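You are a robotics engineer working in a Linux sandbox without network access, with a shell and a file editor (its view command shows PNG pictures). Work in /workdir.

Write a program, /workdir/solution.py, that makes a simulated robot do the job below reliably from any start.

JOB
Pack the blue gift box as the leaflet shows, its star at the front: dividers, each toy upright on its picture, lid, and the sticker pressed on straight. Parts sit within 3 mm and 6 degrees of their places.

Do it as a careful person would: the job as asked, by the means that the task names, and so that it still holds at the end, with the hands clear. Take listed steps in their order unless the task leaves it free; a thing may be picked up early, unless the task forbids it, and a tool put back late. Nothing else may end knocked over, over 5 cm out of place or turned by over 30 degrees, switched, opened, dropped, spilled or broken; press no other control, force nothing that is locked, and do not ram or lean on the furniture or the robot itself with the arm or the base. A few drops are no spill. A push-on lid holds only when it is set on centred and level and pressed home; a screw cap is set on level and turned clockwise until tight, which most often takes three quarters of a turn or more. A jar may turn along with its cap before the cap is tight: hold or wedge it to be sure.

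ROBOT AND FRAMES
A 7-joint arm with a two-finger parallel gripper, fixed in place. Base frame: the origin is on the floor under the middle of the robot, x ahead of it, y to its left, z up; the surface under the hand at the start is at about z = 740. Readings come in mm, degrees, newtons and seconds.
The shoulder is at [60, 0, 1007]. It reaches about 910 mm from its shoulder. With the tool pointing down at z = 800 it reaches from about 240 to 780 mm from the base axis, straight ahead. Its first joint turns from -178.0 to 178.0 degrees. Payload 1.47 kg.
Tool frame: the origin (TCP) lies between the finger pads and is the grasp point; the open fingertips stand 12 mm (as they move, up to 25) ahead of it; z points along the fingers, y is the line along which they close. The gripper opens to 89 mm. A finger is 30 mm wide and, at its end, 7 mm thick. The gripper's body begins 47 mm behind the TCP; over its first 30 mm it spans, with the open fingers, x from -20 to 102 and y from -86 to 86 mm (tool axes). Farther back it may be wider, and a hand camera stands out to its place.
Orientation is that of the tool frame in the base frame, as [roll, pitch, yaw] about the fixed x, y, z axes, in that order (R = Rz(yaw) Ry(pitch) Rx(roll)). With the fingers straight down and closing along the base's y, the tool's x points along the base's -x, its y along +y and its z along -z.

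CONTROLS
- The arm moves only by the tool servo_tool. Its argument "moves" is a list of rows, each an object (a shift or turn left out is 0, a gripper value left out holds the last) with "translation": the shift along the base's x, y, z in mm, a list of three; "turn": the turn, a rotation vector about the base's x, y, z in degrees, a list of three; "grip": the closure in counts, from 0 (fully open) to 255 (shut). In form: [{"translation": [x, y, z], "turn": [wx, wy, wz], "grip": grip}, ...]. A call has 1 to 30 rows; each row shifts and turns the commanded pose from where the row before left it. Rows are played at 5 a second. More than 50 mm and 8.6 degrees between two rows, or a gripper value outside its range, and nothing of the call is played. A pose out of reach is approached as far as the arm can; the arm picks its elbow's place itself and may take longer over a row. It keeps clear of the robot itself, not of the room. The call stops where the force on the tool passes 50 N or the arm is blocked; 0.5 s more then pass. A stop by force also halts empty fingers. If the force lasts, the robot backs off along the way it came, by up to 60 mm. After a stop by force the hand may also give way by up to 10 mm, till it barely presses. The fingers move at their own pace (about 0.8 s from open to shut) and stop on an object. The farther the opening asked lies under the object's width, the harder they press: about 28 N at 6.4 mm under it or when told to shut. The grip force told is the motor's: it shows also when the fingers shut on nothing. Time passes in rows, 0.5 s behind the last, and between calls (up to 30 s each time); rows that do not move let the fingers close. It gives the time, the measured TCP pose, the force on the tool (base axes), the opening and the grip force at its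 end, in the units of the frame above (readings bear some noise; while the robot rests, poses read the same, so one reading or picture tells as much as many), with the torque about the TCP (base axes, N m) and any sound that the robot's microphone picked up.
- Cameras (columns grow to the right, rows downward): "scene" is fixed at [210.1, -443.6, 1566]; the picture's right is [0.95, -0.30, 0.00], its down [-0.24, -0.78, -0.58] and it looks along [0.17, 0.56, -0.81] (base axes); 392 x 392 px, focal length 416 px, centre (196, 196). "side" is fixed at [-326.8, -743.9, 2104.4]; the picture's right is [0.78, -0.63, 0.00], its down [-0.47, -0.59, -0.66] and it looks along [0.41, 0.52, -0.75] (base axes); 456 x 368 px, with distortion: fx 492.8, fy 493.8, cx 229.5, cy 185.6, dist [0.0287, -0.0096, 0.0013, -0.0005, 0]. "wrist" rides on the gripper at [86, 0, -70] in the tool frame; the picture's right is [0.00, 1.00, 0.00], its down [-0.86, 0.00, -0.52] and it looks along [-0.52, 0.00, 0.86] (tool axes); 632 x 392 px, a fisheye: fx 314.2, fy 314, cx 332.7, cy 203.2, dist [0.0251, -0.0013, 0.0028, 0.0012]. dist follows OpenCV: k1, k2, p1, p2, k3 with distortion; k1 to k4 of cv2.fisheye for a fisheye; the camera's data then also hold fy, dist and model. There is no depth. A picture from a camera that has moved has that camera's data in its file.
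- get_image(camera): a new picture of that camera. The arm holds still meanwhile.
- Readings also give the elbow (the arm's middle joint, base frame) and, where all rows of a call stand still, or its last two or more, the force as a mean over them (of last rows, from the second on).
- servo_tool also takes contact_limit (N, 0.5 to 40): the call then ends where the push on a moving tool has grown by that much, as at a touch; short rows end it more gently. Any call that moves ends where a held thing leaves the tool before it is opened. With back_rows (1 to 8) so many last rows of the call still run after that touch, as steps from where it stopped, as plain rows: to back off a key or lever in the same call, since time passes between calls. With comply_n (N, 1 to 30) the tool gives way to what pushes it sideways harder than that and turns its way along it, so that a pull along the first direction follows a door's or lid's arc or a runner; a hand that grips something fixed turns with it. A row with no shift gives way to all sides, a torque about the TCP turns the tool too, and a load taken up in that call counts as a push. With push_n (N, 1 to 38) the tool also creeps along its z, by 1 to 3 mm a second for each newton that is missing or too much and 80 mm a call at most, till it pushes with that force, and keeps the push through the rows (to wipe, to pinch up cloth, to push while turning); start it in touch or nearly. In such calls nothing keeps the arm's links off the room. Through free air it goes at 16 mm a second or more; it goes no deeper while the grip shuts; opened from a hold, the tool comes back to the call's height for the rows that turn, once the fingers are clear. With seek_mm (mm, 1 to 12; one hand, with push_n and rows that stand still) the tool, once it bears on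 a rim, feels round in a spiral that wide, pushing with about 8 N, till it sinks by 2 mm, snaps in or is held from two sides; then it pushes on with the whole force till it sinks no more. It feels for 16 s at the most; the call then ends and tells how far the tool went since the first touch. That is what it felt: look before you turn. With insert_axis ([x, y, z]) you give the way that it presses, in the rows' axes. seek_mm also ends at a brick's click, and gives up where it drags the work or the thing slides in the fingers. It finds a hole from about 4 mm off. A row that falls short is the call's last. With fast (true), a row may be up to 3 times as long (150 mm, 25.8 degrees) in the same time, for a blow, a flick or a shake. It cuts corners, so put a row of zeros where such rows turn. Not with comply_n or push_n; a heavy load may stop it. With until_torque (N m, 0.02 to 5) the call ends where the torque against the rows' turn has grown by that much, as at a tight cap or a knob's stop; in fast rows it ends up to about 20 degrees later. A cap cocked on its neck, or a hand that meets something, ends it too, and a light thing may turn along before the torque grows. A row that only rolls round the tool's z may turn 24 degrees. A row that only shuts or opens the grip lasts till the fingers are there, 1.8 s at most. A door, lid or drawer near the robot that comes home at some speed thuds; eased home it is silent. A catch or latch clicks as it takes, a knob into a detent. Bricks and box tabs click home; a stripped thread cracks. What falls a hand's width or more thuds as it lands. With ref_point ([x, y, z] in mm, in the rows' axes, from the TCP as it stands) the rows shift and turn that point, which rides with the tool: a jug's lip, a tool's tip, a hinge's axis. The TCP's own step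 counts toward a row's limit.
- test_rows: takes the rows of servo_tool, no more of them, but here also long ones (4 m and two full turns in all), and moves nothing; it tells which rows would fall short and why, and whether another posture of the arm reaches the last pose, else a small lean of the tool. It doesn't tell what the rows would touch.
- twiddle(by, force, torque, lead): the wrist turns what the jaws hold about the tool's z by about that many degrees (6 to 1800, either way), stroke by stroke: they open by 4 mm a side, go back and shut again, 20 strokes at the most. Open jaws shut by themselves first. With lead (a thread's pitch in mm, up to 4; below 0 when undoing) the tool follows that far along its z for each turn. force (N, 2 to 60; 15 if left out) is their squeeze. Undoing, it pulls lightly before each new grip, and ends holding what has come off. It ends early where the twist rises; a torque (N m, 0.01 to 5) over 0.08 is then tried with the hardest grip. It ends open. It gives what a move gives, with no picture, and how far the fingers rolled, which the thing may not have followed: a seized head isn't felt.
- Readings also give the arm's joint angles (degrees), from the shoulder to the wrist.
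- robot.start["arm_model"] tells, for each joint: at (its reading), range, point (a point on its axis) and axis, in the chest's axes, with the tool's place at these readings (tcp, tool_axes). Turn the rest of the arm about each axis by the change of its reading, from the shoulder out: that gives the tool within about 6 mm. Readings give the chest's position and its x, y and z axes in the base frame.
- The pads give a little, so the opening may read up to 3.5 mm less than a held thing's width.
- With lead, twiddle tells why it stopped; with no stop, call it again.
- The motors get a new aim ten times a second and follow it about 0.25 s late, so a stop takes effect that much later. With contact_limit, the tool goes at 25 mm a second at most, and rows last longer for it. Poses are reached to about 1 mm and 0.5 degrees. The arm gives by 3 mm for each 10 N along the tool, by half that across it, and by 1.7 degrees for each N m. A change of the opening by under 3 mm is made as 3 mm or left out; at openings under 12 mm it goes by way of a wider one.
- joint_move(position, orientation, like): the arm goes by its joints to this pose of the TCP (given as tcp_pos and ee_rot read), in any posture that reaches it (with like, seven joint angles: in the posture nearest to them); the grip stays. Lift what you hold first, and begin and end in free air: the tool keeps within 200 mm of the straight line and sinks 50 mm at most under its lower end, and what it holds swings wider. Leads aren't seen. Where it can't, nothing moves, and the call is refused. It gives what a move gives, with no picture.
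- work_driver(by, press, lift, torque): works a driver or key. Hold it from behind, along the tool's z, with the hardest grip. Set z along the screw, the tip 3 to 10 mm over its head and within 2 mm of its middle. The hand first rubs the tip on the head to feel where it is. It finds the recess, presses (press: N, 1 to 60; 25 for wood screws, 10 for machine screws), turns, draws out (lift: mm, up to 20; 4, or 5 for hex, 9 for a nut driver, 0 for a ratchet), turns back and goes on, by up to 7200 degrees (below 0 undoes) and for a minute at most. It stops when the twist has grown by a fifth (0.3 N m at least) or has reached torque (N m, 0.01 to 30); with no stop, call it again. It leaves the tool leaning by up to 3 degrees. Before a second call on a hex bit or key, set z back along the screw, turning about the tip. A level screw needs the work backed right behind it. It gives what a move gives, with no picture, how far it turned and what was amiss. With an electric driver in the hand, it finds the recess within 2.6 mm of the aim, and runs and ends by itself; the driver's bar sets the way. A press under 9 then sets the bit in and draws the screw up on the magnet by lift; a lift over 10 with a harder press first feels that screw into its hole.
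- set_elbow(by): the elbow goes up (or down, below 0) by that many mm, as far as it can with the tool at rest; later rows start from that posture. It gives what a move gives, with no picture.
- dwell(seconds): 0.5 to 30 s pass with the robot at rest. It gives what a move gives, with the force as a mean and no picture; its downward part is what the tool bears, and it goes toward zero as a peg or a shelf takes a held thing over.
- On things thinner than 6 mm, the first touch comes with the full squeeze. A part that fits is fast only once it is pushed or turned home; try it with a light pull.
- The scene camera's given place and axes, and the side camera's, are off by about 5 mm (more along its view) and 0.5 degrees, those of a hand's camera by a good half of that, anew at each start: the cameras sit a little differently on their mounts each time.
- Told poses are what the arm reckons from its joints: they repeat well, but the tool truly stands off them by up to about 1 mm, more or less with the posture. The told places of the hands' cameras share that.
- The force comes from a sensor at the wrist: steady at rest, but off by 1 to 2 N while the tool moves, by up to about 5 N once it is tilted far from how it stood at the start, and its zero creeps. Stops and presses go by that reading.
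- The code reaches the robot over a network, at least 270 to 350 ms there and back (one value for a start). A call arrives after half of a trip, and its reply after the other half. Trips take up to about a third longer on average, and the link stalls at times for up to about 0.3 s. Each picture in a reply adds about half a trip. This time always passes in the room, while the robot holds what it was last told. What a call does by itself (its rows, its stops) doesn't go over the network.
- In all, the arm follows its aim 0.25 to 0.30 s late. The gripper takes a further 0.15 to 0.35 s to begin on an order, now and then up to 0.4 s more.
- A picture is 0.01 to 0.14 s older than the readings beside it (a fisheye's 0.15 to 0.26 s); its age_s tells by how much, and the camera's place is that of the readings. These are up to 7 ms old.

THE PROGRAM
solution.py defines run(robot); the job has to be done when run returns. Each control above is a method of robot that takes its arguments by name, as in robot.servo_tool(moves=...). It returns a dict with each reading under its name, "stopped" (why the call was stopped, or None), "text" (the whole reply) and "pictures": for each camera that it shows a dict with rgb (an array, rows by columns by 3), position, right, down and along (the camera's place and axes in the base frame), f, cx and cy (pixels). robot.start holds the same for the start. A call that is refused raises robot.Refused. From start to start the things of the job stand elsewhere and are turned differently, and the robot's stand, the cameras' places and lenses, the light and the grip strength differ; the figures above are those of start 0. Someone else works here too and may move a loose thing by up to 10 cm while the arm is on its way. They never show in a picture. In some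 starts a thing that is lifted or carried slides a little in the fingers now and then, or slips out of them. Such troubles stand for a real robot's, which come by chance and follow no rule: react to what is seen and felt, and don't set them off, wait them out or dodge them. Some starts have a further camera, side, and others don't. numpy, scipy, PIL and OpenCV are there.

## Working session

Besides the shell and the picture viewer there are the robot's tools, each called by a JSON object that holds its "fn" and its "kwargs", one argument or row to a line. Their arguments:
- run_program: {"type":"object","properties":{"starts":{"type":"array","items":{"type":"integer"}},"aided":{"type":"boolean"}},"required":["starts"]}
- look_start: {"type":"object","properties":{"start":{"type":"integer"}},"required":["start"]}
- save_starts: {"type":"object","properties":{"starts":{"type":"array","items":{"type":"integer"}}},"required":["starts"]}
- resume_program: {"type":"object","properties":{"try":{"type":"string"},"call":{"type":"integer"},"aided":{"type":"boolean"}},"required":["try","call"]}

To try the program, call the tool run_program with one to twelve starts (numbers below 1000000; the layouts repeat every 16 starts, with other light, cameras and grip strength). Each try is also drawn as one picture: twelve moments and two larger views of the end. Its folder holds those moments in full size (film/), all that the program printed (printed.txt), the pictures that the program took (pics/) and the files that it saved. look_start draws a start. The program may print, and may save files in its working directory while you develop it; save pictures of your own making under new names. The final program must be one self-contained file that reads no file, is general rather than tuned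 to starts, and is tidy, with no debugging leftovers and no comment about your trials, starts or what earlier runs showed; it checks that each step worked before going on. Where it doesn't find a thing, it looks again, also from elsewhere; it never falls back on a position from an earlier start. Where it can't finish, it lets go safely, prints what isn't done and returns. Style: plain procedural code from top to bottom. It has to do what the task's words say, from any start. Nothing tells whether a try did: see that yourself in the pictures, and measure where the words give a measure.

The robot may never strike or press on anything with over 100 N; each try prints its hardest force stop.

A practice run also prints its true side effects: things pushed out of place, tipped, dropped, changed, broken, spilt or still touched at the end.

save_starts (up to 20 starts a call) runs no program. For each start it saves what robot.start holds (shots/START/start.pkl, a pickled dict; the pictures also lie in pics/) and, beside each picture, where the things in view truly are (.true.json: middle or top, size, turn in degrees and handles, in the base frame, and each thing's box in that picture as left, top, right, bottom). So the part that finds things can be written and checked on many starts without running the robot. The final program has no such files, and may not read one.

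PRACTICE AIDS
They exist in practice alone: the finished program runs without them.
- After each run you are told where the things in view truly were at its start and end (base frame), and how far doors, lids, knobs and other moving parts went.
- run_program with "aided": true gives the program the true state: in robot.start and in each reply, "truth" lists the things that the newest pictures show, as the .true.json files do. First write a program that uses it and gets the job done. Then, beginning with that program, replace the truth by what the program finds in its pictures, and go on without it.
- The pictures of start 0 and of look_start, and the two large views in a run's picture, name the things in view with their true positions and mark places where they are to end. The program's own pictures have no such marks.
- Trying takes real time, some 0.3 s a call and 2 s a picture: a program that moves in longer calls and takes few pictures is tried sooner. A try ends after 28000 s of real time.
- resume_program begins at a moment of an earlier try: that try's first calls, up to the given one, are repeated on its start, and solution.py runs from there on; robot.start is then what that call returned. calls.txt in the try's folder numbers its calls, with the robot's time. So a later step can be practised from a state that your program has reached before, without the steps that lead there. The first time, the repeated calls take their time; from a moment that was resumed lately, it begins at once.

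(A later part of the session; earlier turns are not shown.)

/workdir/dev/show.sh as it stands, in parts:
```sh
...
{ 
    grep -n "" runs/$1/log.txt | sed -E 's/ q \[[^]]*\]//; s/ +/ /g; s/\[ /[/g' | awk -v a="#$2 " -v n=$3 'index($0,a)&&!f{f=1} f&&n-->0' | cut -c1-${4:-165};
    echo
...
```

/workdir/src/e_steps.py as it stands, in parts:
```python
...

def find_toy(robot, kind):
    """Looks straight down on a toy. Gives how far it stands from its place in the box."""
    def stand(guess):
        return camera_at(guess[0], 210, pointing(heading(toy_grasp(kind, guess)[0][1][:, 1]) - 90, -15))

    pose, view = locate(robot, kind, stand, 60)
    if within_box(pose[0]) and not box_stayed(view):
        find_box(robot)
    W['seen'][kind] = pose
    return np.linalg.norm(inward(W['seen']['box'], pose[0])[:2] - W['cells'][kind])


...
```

```bash
cd /workdir; for s in 200 201 202 203 204 205; do echo == $s; grep -h "study_table \[" runs/031_start$s/log.txt | cut -c1-90; grep -h "ERR" runs/031_start$s/log.txt | sed -E 's/ +/ /g; s/find_toy//' | head -12 | paste -sd' ' | cut -c1-900; done
```

```text
== 200
 #19 32s swing<travel<study_table [489.8, -9.8, 930.5] F [-0.1, -0.1, 0.2] w 88.8 q [-2, -
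 #20 34s swing<travel<study_table [454.5, 300.4, 929.9] F [-0.1, -0.5, 0.4] w 88.8 q [35, 
 #21 36s move<travel<study_table [454.2, 301.3, 929.8] F [-0.3, -0.5, 0.4] w 88.8 q [35, 6
 #23 39s move<travel<study_table [519.8, 246.6, 866.7] F [-0.1, -0.9, 0.3] w 88.8 q [18, 2
 #26 45s swing<travel<study_table [546.4, 304.3, 929.3] F [-0.2, -0.1, 0.3] w 88.8 q [31, 
 #27 46s move<travel<study_table [546.3, 304.4, 929.5] F [-0.1, -0.3, 0.1] w 88.8 q [31, 2
 #29 48s move<travel<study_table [586.9, 329.3, 1009.9] F [0.5, 0.2, 0.0] w 88.8 q [31, 31
 #31 52s swing<travel<study_table [483.3, 305.2, 965.6] F [-0.2, 0.6, 0.5] w 88.8 q [56, 1
 #32 53s move<travel<study_table [483.4, 305.3, 965.6] F [-0.3, 0.5, 0.3] w 88.8 q [56, 15
 #34 56s move<travel<study_table [503.2, 223.6, 929.8] F [0.3, -0.4, 0.6] w 88.8 q [41, 7,
 #39 68s move<press<study_table [502.3, 276.8, 771.3] F [-0.1, -0.4, 0.2] w 0.0 q [29, 26,
 #40 71s move<press<study_table [501.8, 277.9, 768.1] F [-0.3, 0.2, 0.3] w 0.0 q [30, 27, 
    study_table [ 1.8  0.4 -4.9  0.   0.  -0. ] [502.1 277.4 739.7] [  0.    0.  -95.6] ['
  rocket 0.9 ERR [-0.9 -0. ] true [-0.5 0.3]   tree 0.9 ERR [-0.8 -0.4] true [-0.1 -0.3]   skittle 2.2 ERR [ 1.8 -1.2] true [ 2.3 -0.8]   skittle 2.3 ERR [ 1.9 -1.2] true [ 2.3 -0.8]   skittle 1.2 ERR [ 0. -1.2] true [ 0.2 -1. ]   toadstool 0.5 ERR [0.5 0.2] true [ 0.7 -0.2]   lighthouse 1.2 ERR [-0.6 1. ] true [-0.1 1. ]   bell 0.6 ERR [-0.6 -0.1] true [-0.7 0.3]   tower 0.8 ERR [-0.6 -0.5] true [-0.1 -1.1]
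== 201
 #19 32s swing<travel<study_table [221.5, 399.2, 929.7] F [0.0, -0.1, -0.2] w 88.8 q [71, 
 #20 34s swing<travel<study_table [450.8, 188.4, 930.3] F [0.2, -0.1, 0.0] w 88.8 q [27, -
 #21 35s move<travel<study_table [451.7, 188.0, 930.2] F [0.2, 0.0, -0.1] w 88.8 q [27, -4
 #23 38s move<travel<study_table [504.0, 120.5, 866.0] F [0.5, 0.2, -0.6] w 88.8 q [14, 12
 #26 44s swing<travel<study_table [541.4, 172.2, 930.2] F [0.2, -0.1, -0.2] w 88.8 q [20, 
 #27 44s move<travel<study_table [541.4, 172.0, 930.2] F [0.3, -0.1, -0.1] w 88.8 q [20, 9
 #29 47s move<travel<study_table [586.5, 188.0, 1009.4] F [0.3, 0.1, -0.6] w 88.8 q [19, 1
 #31 51s swing<travel<study_table [480.5, 186.3, 966.2] F [0.3, -0.3, 0.0] w 88.8 q [46, 4
 #32 52s move<travel<study_table [480.8, 185.9, 966.2] F [0.4, -0.4, 0.0] w 88.8 q [46, 4,
 #34 54s move<travel<study_table [482.6, 102.3, 930.2] F [0.1, -0.3, -0.2] w 88.8 q [34, -
 #39 67s move<press<study_table [492.7, 155.6, 770.3] F [0.3, -0.4, 0.2] w 0.0 q [33, 18, 
 #40 69s move<press<study_table [492.4, 155.5, 768.5] F [0.2, -0.1, -0.1] w 0.0 q [33, 18,
    study_table [ 1.2  0.2  0.2 -0.  -0.1 -0.6] [492.4 155.8 740.1] [  0.    0.  -83.6] ['
  rocket 1.9 ERR [-1.1 -1.5] true [-0.8 -2.3]   tree 1.4 ERR [-1.4 0.1] true [-1.5 0.1]   skittle 0.8 ERR [-0.4 -0.7] true [-0.6 -0.7]   toadstool 1.2 ERR [-0.7 -1. ] true [-0.2 -1.3]   lighthouse 1.2 ERR [-1.2 -0. ] true [-1.1 -0.9]   bell 1.0 ERR [ 0.4 -0.9] true [-0.1 -0.6]   tower 0.5 ERR [-0.3 0.4] true [-0.6 -0.2]   cupcake 1.0 ERR [-0.6 -0.9] true [-0.6 -0.9]   drum 0.2 ERR [-0.2 -0.1] true [-0.5 -0.7]   rocket 1.6 ERR [-0.9 -1.3] true [ 0.1 -2.3]   tree 1.0 ERR [-1. 0.2] true [-0.6 -0. ]   skittle 0.8 ERR [-0.7 -0.3] true [ 0.3 -1. ]
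== 202
 #19 30s swing<travel<study_table [477.7, 100.6, 929.4] F [0.1, 0.0, 0.1] w 88.7 q [13, -5
 #20 32s swing<travel<study_table [273.3, 506.0, 929.8] F [0.3, 0.0, -0.2] w 88.7 q [64, 1
 #21 33s move<travel<study_table [273.5, 505.4, 929.7] F [0.0, 0.1, -0.1] w 88.7 q [64, 16
 #23 36s move<travel<study_table [358.1, 490.8, 865.8] F [0.3, -0.2, 0.2] w 88.7 q [45, 31
 #26 42s swing<travel<study_table [351.4, 554.2, 930.3] F [0.0, -0.1, 0.2] w 88.7 q [63, 3
 #27 43s move<travel<study_table [351.3, 554.2, 930.4] F [-0.1, -0.1, 0.2] w 88.7 q [62, 3
 #29 45s move<travel<study_table [368.4, 586.4, 1009.6] F [0.2, 0.2, -0.5] w 88.7 q [62, 4
 #31 49s swing<travel<study_table [297.0, 522.9, 966.2] F [-0.1, 0.6, -0.5] w 88.7 q [91, 
 #32 50s move<travel<study_table [296.9, 523.1, 966.4] F [-0.1, 0.6, -0.5] w 88.7 q [91, 2
 #34 53s move<travel<study_table [354.5, 463.3, 929.5] F [-0.4, 0.2, -0.1] w 88.7 q [74, 1
 #39 64s move<press<study_table [326.7, 506.6, 771.7] F [-0.2, 0.2, 0.1] w 0.0 q [62, 34, 
 #40 66s move<press<study_table [327.0, 507.5, 768.7] F [0.1, 0.2, 0.2] w 0.0 q [62, 34, 0
    study_table [ 1.   0.3 -3.3  0.  -0.3 -0.2] [326.9 507.  740.3] [ 0.   0.  53.8] ['roc
  rocket 0.8 ERR [0.7 0.1] true [1.2 0.3]   tree 0.6 ERR [0.5 0.4] true [0.9 1.3]   skittle 1.0 ERR [1. 0.] true [1.2 1.5]   toadstool 0.3 ERR [0.3 0.2] true [0.5 0.4]   lighthouse 0.8 ERR [0.8 0.1] true [0.8 0.6]   bell 0.7 ERR [0.1 0.7] true [0.5 1.6]   tower 1.2 ERR [1.2 0.1] true [1.2 0.1]
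== 203
 #19 32s swing<travel<study_table [473.7, 117.9, 930.0] F [0.0, 0.0, 0.2] w 88.9 q [14, -5
 #20 34s swing<travel<study_table [218.0, 482.9, 929.8] F [0.1, -0.1, -0.1] w 88.9 q [69, 
 #21 35s move<travel<study_table [218.5, 482.5, 929.8] F [0.1, -0.1, 0.0] w 88.9 q [69, 9,
 #23 38s move<travel<study_table [303.9, 475.3, 866.2] F [-0.3, -0.1, 0.3] w 88.9 q [51, 2
 #26 44s swing<travel<study_table [292.5, 536.6, 930.0] F [0.1, 0.0, 0.1] w 88.9 q [66, 24
 #27 44s move<travel<study_table [291.7, 537.2, 930.2] F [0.0, 0.0, 0.1] w 88.9 q [66, 24,
 #29 47s move<travel<study_table [311.0, 580.8, 1009.9] F [-0.1, 0.1, -0.2] w 88.9 q [66, 
 #31 51s swing<travel<study_table [239.6, 501.9, 965.6] F [0.3, 0.0, -0.2] w 88.9 q [88, 1
 #32 52s move<travel<study_table [239.9, 502.0, 965.8] F [0.4, 0.1, -0.2] w 88.9 q [88, 17
 #34 54s move<travel<study_table [302.5, 446.3, 930.0] F [-0.4, 0.0, 0.3] w 88.9 q [72, 9,
 #39 66s move<press<study_table [270.0, 489.6, 771.8] F [-0.1, 0.0, 0.2] w 0.0 q [65, 28, 
 #40 68s move<press<study_table [269.5, 489.6, 768.4] F [-0.1, 0.0, 0.4] w 0.0 q [65, 28, 
    study_table [ 3.   1.  -6.6 -0.2 -0.1 -0.1] [269.6 489.8 740. ] [ 0.   0.  58.9] ['roc
  rocket 0.2 ERR [-0.1 -0.1] true [-0.1 0.1]   tree 0.7 ERR [-0.6 -0.3] true [-0.7 0.2]   skittle 0.6 ERR [-0.3 -0.6] true [-0.7 -0.4]   toadstool 0.6 ERR [-0.6 0.2] true [-0.8 0.2]   lighthouse 1.1 ERR [-1.1 0.2] true [-1.4 0.3]   bell 1.0 ERR [-0.8 0.7] true [-1.1 1. ]   tower 0.1 ERR [-0.1 -0. ] true [-0.1 -0.1]   cupcake 0.6 ERR [-0.4 -0.4] true [-0.7 0.1]   drum 1.2 ERR [0.8 0.9] true [0.6 1.2]   rocket 0.2 ERR [-0.2 0.1] true [-0.3 0.3]   tree 0.8 ERR [-0.7 -0.4] true [-0.3 -0.6]   skittle 0.6 ERR [-0.1 -0.6] true [-0. -0.1]
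== 204
 #19 31s swing<travel<study_table [489.7, -4.8, 929.6] F [0.2, -0.2, 0.0] w 88.8 q [-1, -5
 #20 33s swing<travel<study_table [410.2, 277.1, 930.4] F [0.2, -0.6, 0.4] w 88.8 q [18, -
 #21 35s move<travel<study_table [409.4, 278.8, 930.2] F [0.1, -0.1, 0.1] w 88.8 q [18, -2
 #23 38s move<travel<study_table [475.6, 225.1, 866.5] F [0.3, -0.2, -0.3] w 88.8 q [6, 14
 #26 43s swing<travel<study_table [500.7, 282.9, 929.8] F [0.4, -0.2, 0.3] w 88.8 q [30, 1
 #27 44s move<travel<study_table [500.5, 283.2, 930.0] F [0.4, 0.0, 0.2] w 88.8 q [30, 12,
 #29 46s move<travel<study_table [541.4, 309.1, 1009.8] F [0.1, -0.1, 0.1] w 88.8 q [30, 1
 #31 50s swing<travel<study_table [437.7, 282.3, 966.3] F [0.1, 0.0, -0.1] w 88.8 q [51, 6
 #32 51s move<travel<study_table [437.9, 282.4, 966.4] F [0.1, 0.0, 0.0] w 88.8 q [51, 6, 
 #34 54s move<travel<study_table [458.8, 201.2, 930.0] F [0.0, 0.0, 0.0] w 88.8 q [38, -1,
 #39 66s move<press<study_table [455.0, 254.3, 770.7] F [0.1, -0.2, -0.1] w 0.0 q [36, 19,
 #40 68s move<press<study_table [455.1, 254.1, 768.5] F [0.2, -0.1, 0.6] w 0.0 q [36, 19, 
    study_table [ 3.5 -0.7 -2.6  0.2 -0.3  0.1] [455.  253.9 740.1] [  0.    0.  -86.5] ['
  rocket 0.5 ERR [-0.4 0.3] true [-0.1 -0.1]
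== 205
 #19 30s swing<travel<study_table [473.1, 119.3, 930.3] F [0.1, -0.1, -0.2] w 88.8 q [15, 
 #20 32s swing<travel<study_table [226.6, 529.1, 929.8] F [0.1, 0.0, -0.2] w 88.8 q [70, 1
 #21 34s move<travel<study_table [227.2, 529.2, 930.0] F [0.0, 0.0, -0.2] w 88.8 q [70, 18
 #23 37s move<travel<study_table [313.5, 522.3, 866.0] F [0.2, -0.3, -0.2] w 88.8 q [50, 3
 #26 42s swing<travel<study_table [299.6, 585.9, 930.4] F [0.3, -0.2, -0.6] w 88.8 q [66, 
 #27 43s move<travel<study_table [299.4, 585.4, 930.4] F [0.4, -0.3, -0.2] w 88.8 q [66, 3
 #29 45s move<travel<study_table [310.4, 613.6, 1009.0] F [0.2, 0.1, -0.7] w 88.8 q [67, 4
 #31 49s swing<travel<study_table [248.9, 548.9, 966.7] F [-0.4, 0.4, -0.3] w 88.8 q [90, 
 #32 50s move<travel<study_table [249.0, 548.8, 966.5] F [0.3, 0.1, -0.2] w 88.8 q [90, 27
 #34 53s move<travel<study_table [311.9, 494.2, 929.3] F [-0.1, 0.1, -0.1] w 88.8 q [73, 1
 #39 65s move<press<study_table [285.8, 537.0, 772.5] F [-0.1, -0.1, 0.0] w 0.0 q [65, 35,
 #40 68s move<press<study_table [285.7, 537.4, 767.6] F [0.2, 0.0, 0.2] w 0.0 q [65, 36, 1
    study_table [-5.1  2.5 -4.2  0.1 -0.1  0.1] [285.5 536.8 739.2] [ 0.   0.  43.6] ['roc
  rocket 1.0 ERR [ 0.7 -0.7] true [ 1.6 -0.2]   tree 2.3 ERR [ 2.2 -0.8] true [ 2.7 -1.3]   tree 2.3 ERR [ 2.1 -0.9] true [ 2.7 -1.3]   tree 0.2 ERR [-0.2 -0.1] true [ 0.5 -0.7]   skittle 2.0 ERR [ 1.9 -0.6] true [ 2.3 -1. ]   toadstool 0.4 ERR [ 0.4 -0.2] true [1.1 0.5]   lighthouse 1.7 ERR [ 1.7 -0. ] true [2.1 0.8]   bell 0.5 ERR [0.3 0.3] true [1. 0.2]   tower 1.9 ERR [ 1.3 -1.4] true [ 1.2 -1.1]   cupcake 2.4 ERR [ 2.3 -0.5] true [ 2.2 -0.7]   cupcake 1.6 ERR [ 1.4 -0.8] true [ 2.3 -0.7]   drum 2.2 ERR [ 2.2 -0.3] true [ 1.9 -0.3]
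```

```bash
cd /workdir; sed -n 258,325p runs/031_start205/log.txt | sed -E 's/ q \[[^]]*\]//; s/ +/ /g' | cut -c1-170; sed -n 30,56p runs/031_start205/log.txt | sed -E 's/ q \[[^]]*\]//; s/ +/ /g' | cut -c1-170
```

```text
 #185 358s grip<open_to<locate [304.3, 502.4, 848.9] F [-0.1, 0.5, -0.2] w 60.0
 #186 359s move<lift<travel [304.1, 501.6, 928.4] F [-0.2, 0.2, -0.5] w 60.0
 #187 362s swing<travel<locate [237.4, 285.1, 929.0] F [-0.4, 0.6, -0.1] w 60.0
 #188 363s move<travel<locate [237.3, 285.6, 856.4] F [-0.4, 0.1, 0.0] w 60.0
#189 p028 locate<find_toy<pack_toy 
 refit rocket [268.9 334.6 765.2] [0. 0. 0.] d [-1.1 -0.4 0. ] q 0.77 TRUE [269.0, 336.0, 766.0] -1.0 tilt 0
 find_toy rocket 297.5 
 #190 366s grip<open_to<pack_toy [237.3, 285.6, 856.7] F [-0.6, 0.3, -0.1] w 36.0
 #191 367s move<travel<take [269.1, 334.4, 861.2] F [0.0, 0.4, -0.4] w 36.0
 #192 368s move<take<pack_toy [268.5, 334.6, 830.1] F [-0.4, 0.1, -0.2] w 36.0
 #193 370s move<take<pack_toy [268.8, 334.8, 801.7] F [-0.1, 0.3, -0.1] w 36.0
 #194 372s grip<take<pack_toy [268.8, 334.9, 801.9] F [-0.2, 0.3, 0.2] w 22.0
 #195 374s move<lift<take [268.8, 334.2, 832.0] F [-0.1, 0.2, -0.2] w 22.0
 #196 375s move<lift<take [268.5, 334.5, 877.3] F [-0.2, 0.4, -0.4] w 22.0
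 #197 377s move<lift<travel [268.7, 334.1, 929.1] F [-0.2, 0.2, -0.4] w 22.0
 #198 380s swing<travel<line_up [296.8, 630.4, 929.1] F [-0.3, 0.2, -0.1] w 22.0
 #199 382s move<travel<line_up [296.5, 630.7, 893.2] F [-0.2, 0.0, -0.2] w 22.0
#200 p029 line_up<pack_toy HELD wooden rocket [-0.2 0.2 35.2] tilt 1 w 22.0
 measure_load rocket [ 0. 0. 36.9] [180. 0. 180.]
 refit box [289.6 558.5 739.2] [ 0. 0. 43.3] d [0.2 2.3 0. ] q 0.94 TRUE [289.0, 559.0, 771.0] 43.0 tilt 0
 #201 384s move<pack_toy [295.5, 632.1, 868.5] F [-0.3, 0.2, -0.4] w 22.0
 #202 389s move<sink<pack_toy [295.4, 632.8, 813.3] F [-0.4, 0.4, -0.3] w 22.0
 #203 392s move<sink<pack_toy [295.3, 632.3, 805.9] F [0.0, 0.3, 0.2] w 22.0 STOP 8: the force on the tool changed by
 sink -0.2
 #204 393s grip<let_go<pack_toy [295.2, 632.2, 805.8] F [-0.2, -0.1, -0.2] w 30.8
 #205 395s move<lift<let_go [295.2, 632.0, 834.3] F [-0.3, 0.2, -0.3] w 30.8
 #206 396s move<lift<let_go [295.9, 632.2, 884.0] F [0.2, 0.4, -0.2] w 30.8
 #207 398s grip<open_to<locate [295.9, 632.0, 884.2] F [-0.2, 0.2, 0.0] w 60.0
 #208 400s move<travel<locate [333.9, 589.1, 856.2] F [-0.4, -0.1, -0.1] w 60.0
#209 p030 locate<find_toy<pack_toy 
 refit rocket [297.3 633.1 769.2] [ 0. 0. 43.3] d [ 1.2 -0.5 0. ] q -0.01 TRUE [297.0, 634.0, 770.0] 73.0 tilt 0
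 refit box [289.6 559. 739.2] [ 0. 0. 43.1] d [0.3 0.4 0. ] q 1.00 TRUE [289.0, 559.0, 771.0] 43.0 tilt 0
 find_toy rocket 1.0 ERR [ 0.7 -0.7] true [ 1.6 -0.2]
 #210 403s move<lift<travel [335.4, 588.4, 928.9] F [-0.4, 0.0, -0.1] w 60.0
 #211 406s swing<travel<locate [485.5, 281.0, 929.0] F [-0.2, 0.3, -0.1] w 60.0
 #212 407s move<travel<locate [485.3, 281.4, 856.5] F [-0.3, 0.1, -0.2] w 60.0
#213 p031 locate<find_toy<pack_toy 
 refit tree [537.9 307. 765.2] [0. 0. 0.] d [-0.6 0. 0. ] q 0.94 TRUE [538.0, 307.0, 766.0] -19.0 tilt 0
 find_toy tree 403.3 
 #214 410s grip<open_to<pack_toy [485.1, 281.3, 856.3] F [-0.4, 0.1, -0.4] w 32.8
 #215 411s move<travel<take [537.8, 307.5, 862.2] F [0.1, 0.4, 0.2] w 32.8
 #216 412s move<take<pack_toy [537.5, 307.1, 830.1] F [-0.3, 0.2, -0.5] w 32.8
 #217 414s move<take<pack_toy [537.4, 307.1, 801.5] F [-0.4, 0.3, 0.0] w 32.8
 #218 416s grip<take<pack_toy [537.6, 307.3, 802.3] F [-0.3, 0.2, 0.3] w 18.8
 #219 418s move<lift<take [537.8, 307.3, 832.1] F [-0.2, 0.2, -0.5] w 18.8
 #220 419s move<lift<take [538.1, 307.4, 877.2] F [0.0, 0.2, -0.1] w 18.8
 #221 420s move<lift<travel [537.7, 306.7, 928.0] F [-0.2, 0.0, -0.5] w 18.8
 #222 423s swing<travel<line_up [255.5, 595.5, 928.5] F [-0.2, 0.2, -0.8] w 18.8
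 #223 425s move<travel<line_up [255.8, 595.1, 891.7] F [-0.2, 0.1, -0.1] w 18.8
#224 p032 line_up<pack_toy HELD wooden tree [-0.2 1.5 35.7] tilt 1 w 18.8
 measure_load tree [ 0. 0. 36.9] [180. 0. 180.]
 refit box [290.2 558.6 739.2] [ 0. 0. 43.1] d [ 0.2 -0.7 0. ] q 0.91 TRUE [289.0, 559.0, 771.0] 43.0 tilt 0
 #225 427s move<pack_toy [256.9, 594.4, 868.7] F [-0.3, 0.0, -0.1] w 18.8
 #226 432s move<sink<pack_toy [256.6, 594.8, 813.1] F [-0.3, 0.1, 0.0] w 18.8
 #227 435s move<sink<pack_toy [256.6, 595.3, 806.2] F [-0.1, 0.0, 0.3] w 18.8 STOP 9: the force on the tool changed by
 sink 0.1
 #228 437s grip<let_go<pack_toy [256.6, 595.3, 806.2] F [-0.1, -0.1, 0.0] w 26.8
 #229 439s move<lift<let_go [256.8, 595.0, 834.3] F [-0.2, 0.0, -0.3] w 26.8
 #230 441s move<lift<let_go [256.1, 594.9, 883.9] F [-0.3, 0.1, 0.0] w 26.8
 #231 442s grip<open_to<locate [256.2, 594.5, 884.5] F [-0.3, 0.2, -0.3] w 59.6
 #232 444s move<travel<locate [295.5, 549.2, 856.2] F [-0.2, -0.1, -0.1] w 59.6
#233 p033 locate<find_toy<pack_toy 
 refit tree [257.7 595.8 769.2] [ 0. 0. 43.1] d [ 1.6 -0.2 0. ] q 0.48 TRUE [258.0, 596.0, 770.0] 86.0 tilt 0
 refit box [289.4 558.8 739.2] [ 0. 0. 43.1] d [-0.5 0.7 0. ] q 0.92 TRUE [289.0, 559.0, 771.0] 43.0 tilt 0
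 find_toy tree 2.3 ERR [ 2.2 -0.8] true [ 2.7 -1.3]
TROUBLE the tree is not on its picture
 #234 446s grip<let_go<free_hand [295.2, 549.4, 856.4] F [-0.3, 0.2, -0.2] w 69.6
 #235 448s move<lift<let_go [295.0, 549.1, 884.6] F [-0.4, 0.1, -0.2] w 69.6
 #29 45s move<travel<study_table [310.4, 613.6, 1009.0] F [0.2, 0.1, -0.7] w 88.8
#30 p009 study_table 
 #31 49s swing<travel<study_table [248.9, 548.9, 966.7] F [-0.4, 0.4, -0.3] w 88.8
 #32 50s move<travel<study_table [249.0, 548.8, 966.5] F [0.3, 0.1, -0.2] w 88.8
#33 p010 study_table 
 #34 53s move<travel<study_table [311.9, 494.2, 929.3] F [-0.1, 0.1, -0.1] w 88.8
#35 p011 study_table 
 #36 56s grip<open_to<press [311.8, 494.5, 929.6] F [0.1, 0.0, -0.2] w 0.0
 #37 59s swing<travel<press [285.4, 537.2, 929.5] F [-0.1, 0.0, -0.1] w 0.0
 #38 60s move<travel<press [285.6, 537.4, 849.6] F [0.3, 0.1, 0.0] w 0.0
 #39 65s move<press<study_table [285.8, 537.0, 772.5] F [-0.1, -0.1, 0.0] w 0.0
 #40 68s move<press<study_table [285.7, 537.4, 767.6] F [0.2, 0.0, 0.2] w 0.0 STOP 9: the force on the tool changed by
 #41 69s move<lift<press [284.9, 536.2, 849.1] F [-0.1, -0.2, -0.4] w 0.0
 press -1.5
 seek lid [([113.0, 735.0], 0.82), ([113.0, 735.0], 0.82), ([113.0, 735.0], 0.82)]
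 seek sticker [([540.0, 411.0], 0.82), ([462.0, 198.0], 0.53), ([477.0, 174.0], 0.5)]
 seek skittle [([358.0, 306.0], 1.07), ([263.0, 338.0], 0.56), ([264.0, 338.0], 0.35)]
 seek tree [([538.0, 307.0], 1.13), ([538.0, 307.0], 0.87), ([538.0, 307.0], 0.86)]
 seek rocket [([270.0, 335.0], 1.02), ([270.0, 335.0], 0.7), ([364.0, 300.0], 0.4)]
 seek bell [([470.0, 277.0], 1.07), ([-12.0, 558.0], 0.67), ([28.0, 620.0], 0.62)]
 seek lighthouse [([224.0, 636.0], 0.76), ([429.0, -522.0], 0.45)]
 seek toadstool [([298.0, 217.0], 1.08), ([298.0, 216.0], 0.82), ([298.0, 217.0], 0.82)]
 seek drum [([94.0, 436.0], 0.81), ([94.0, 436.0], 0.55), ([579.0, 414.0], 0.39)]
 seek cupcake [([474.0, 182.0], 1.07), ([643.0, 418.0], 0.42)]
 seek tower [([384.0, 450.0], 1.02), ([384.0, 450.0], 0.75), ([384.0, 450.0], 0.72)]
 study_table [-5.1 2.5 -4.2 0.1 -0.1 0.1] [285.5 536.8 739.2] [ 0. 0. 43.6] ['rocket', 'tree', 'skittle', 'toadstool', 'lighthouse', 'bell', 'tower', 'cupcake', 'drum']
 seek long divider [([39.0, 540.0], 0.65), ([81.0, 594.0], 0.61)]
```

```bash
cd /workdir; grep -H "sticker true" runs/0[23]*/printed.txt | cut -c6-200; grep -H "refit free end" runs/0{29,30,31}*/log.txt | sed -E 's/ +/ /g; s/log.txt: refit free end//' | cut -c6-150
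```

```text
029_start10/printed.txt:sticker true [4.  2.2] 3 [805.0, 806.0] lid [784.0, 829.0] flip 180 lays [[-1.5, 0.0], [1.7, -0.7]]
029_start5/printed.txt:sticker true [3.7 2.3] 3 [805.0, 806.0] lid [784.0, 829.0] flip 180 lays [[1.2, 0.4], [1.6, 0.3]]
030_start10/printed.txt:sticker true [0.4 0.8] 1 [805.0, 805.0] lid [784.0, 829.0] flip 180 lays [[1.7, 0.0], [-0.1, 0.6], [-0.2, -0.2]]
030_start11/printed.txt:sticker true [-0.2  1.7] 0 [805.0, 805.0] lid [784.0, 829.0] flip 180 lays [[-0.0, -1.2], [-0.1, 2.2]]
030_start13/printed.txt:sticker true [1.3 1.1] 2 [805.0, 806.0] lid [784.0, 829.0] flip 180 lays [[-0.4, 0.9], [0.0, -0.2]]
030_start6/printed.txt:sticker true [ 0.5 -0.5] 0 [805.0, 806.0] lid [784.0, 829.0] flip 0 lays [[0.8, -0.2], [1.3, 0.3]]
031_start201/printed.txt:sticker true [0.3 0.5] 0 [805.0, 806.0] lid [784.0, 829.0] flip 180 lays [[0.8, 1.1], [0.3, 0.3], [0.3, 0.3]]
029_start10/ [395.6 519.3 805.2] [ 0. 0. 53.2] d [-1.5 0. 0. ] q 0.79 TRUE [392.0, 526.0, 814.0] 53.0 tilt 0
029_start11/ [336.6 511.8 805.1] [ 0. 0. 59.1] d [ 0.2 -0.8 0. ] q 0.78 TRUE [329.0, 517.0, 814.0] 59.0 tilt 0
029_start5/ [536.7 282.1 805.2] [ 0. 0. 28.4] d [1.2 0.4 0. ] q 0.79 TRUE [532.0, 287.0, 815.0] 28.0 tilt 2
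029_start6/ [465.5 279.4 804.4] [ 0. 0. 179.2] d [ 1.1 -0.2 0. ] q 0.95 TRUE [466.0, 273.0, 814.0] 179.0 tilt 0
030_start10/ [397.6 521.4 805.1] [ 0. 0. 53.4] d [1.7 0. 0. ] q 0.82 TRUE [392.0, 526.0, 815.0] 53.0 tilt 0
030_start10/ [399. 519. 805.1] [ 0. 0. 52.9] d [-0.1 0.6 0. ] q 0.82 TRUE [394.0, 523.0, 815.0] 53.0 tilt 0
030_start11/ [336.9 511.4 805.3] [ 0. 0. 59.3] d [-0. -1.2 0. ] q 0.86 TRUE [328.0, 516.0, 814.0] 59.0 tilt 0
030_start13/ [357.6 539. 806.1] [ 0. 0. 43.7] d [-0.4 0.9 0. ] q 0.95 TRUE [352.0, 544.0, 814.0] 44.0 tilt 0
030_start5/ [535.2 280.8 805. ] [ 0. 0. 26.8] d [-1.3 -0.2 0. ] q 0.79 TRUE [534.0, 288.0, 815.0] 27.0 tilt 4
030_start6/ [465.4 279.4 804.3] [ 0. 0. 179.6] d [ 0.8 -0.2 0. ] q 0.82 TRUE [465.0, 273.0, 814.0] 179.0 tilt 0
031_start201/ [456.4 104.5 805.6] [ 0. 0. -82.3] d [0.8 1.1 0. ] q 0.79 TRUE [463.0, 105.0, 814.0] -82.0 tilt 0
031_start203/ [338.4 516.4 805.5] [ 0. 0. 65.3] d [-0. -0.2 0. ] q 0.56 TRUE [330.0, 520.0, 814.0] 59.0 tilt 0
```

```bash
cd /workdir; rm -rf src_bak2; cp -r src src_bak2; grep -c "" runs/0*/log.txt 2>/dev/null | wc -l; grep -H "slipped\|left the tool" runs/0*/log.txt | grep TROUBLE | cut -c6-90; for d in runs/0{1,2,3}*; do [ -f $d/log.txt ] && echo -n "$(basename $d):$(grep -c 'grip<take' $d/log.txt) "; done; cat dev/x1.py
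```

```text
31
025_start0/log.txt:TROUBLE the lid slipped out of the fingers
031_start200/log.txt:TROUBLE the rocket slipped out of the fingers
031_start200/log.txt:TROUBLE the cupcake slipped out of the fingers
031_start202/log.txt:TROUBLE the cupcake slipped out of the fingers
031_start204/log.txt:TROUBLE the long divider slipped out of the fingers
031_start204/log.txt:TROUBLE the tree slipped out of the fingers
013_start0:4 014_start0:4 016_start0:9 017_start1:16 017_start2:18 017_start3:6 017_start4:14 024_start0:5 024_start2:5 025_start0:19 025_start2:14 027_start0:1 027_start2:1 028_start0:1 028_start2:1 028_start5:1 029_start10:1 029_start11:1 029_start5:1 029_start6:1 030_start10:1 030_start11:1 030_start13:1 030_start5:2 030_start6:1 031_start200:14 031_start201:14 031_start202:13 031_start203:14 031_start204:7 031_start205:15 

def run(robot):
    note(robot.start)
    study_table(robot)
    print('table', round(W['table'], 2), W['mount'])
    persist(robot, close_lid)
    persist(robot, lay_sticker)
    persist(robot, press_sticker)
```

```bash
cd /workdir; python3 - <<'E'
import cv2,numpy as np
O=[]
for s in range(16):
    import glob
    a=cv2.imread(glob.glob(f'shots/{s}/pics/*scene.png')[0]); a=cv2.resize(a,(392,392)); cv2.putText(a,str(s),(5,20),0,.7,(0,0,255),2); O.append(a)
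cv2.imwrite('v/t.png',np.vstack([np.hstack(O[i:i+4]) for i in range(0,16,4)]))
E
```

```text
(no output)
```

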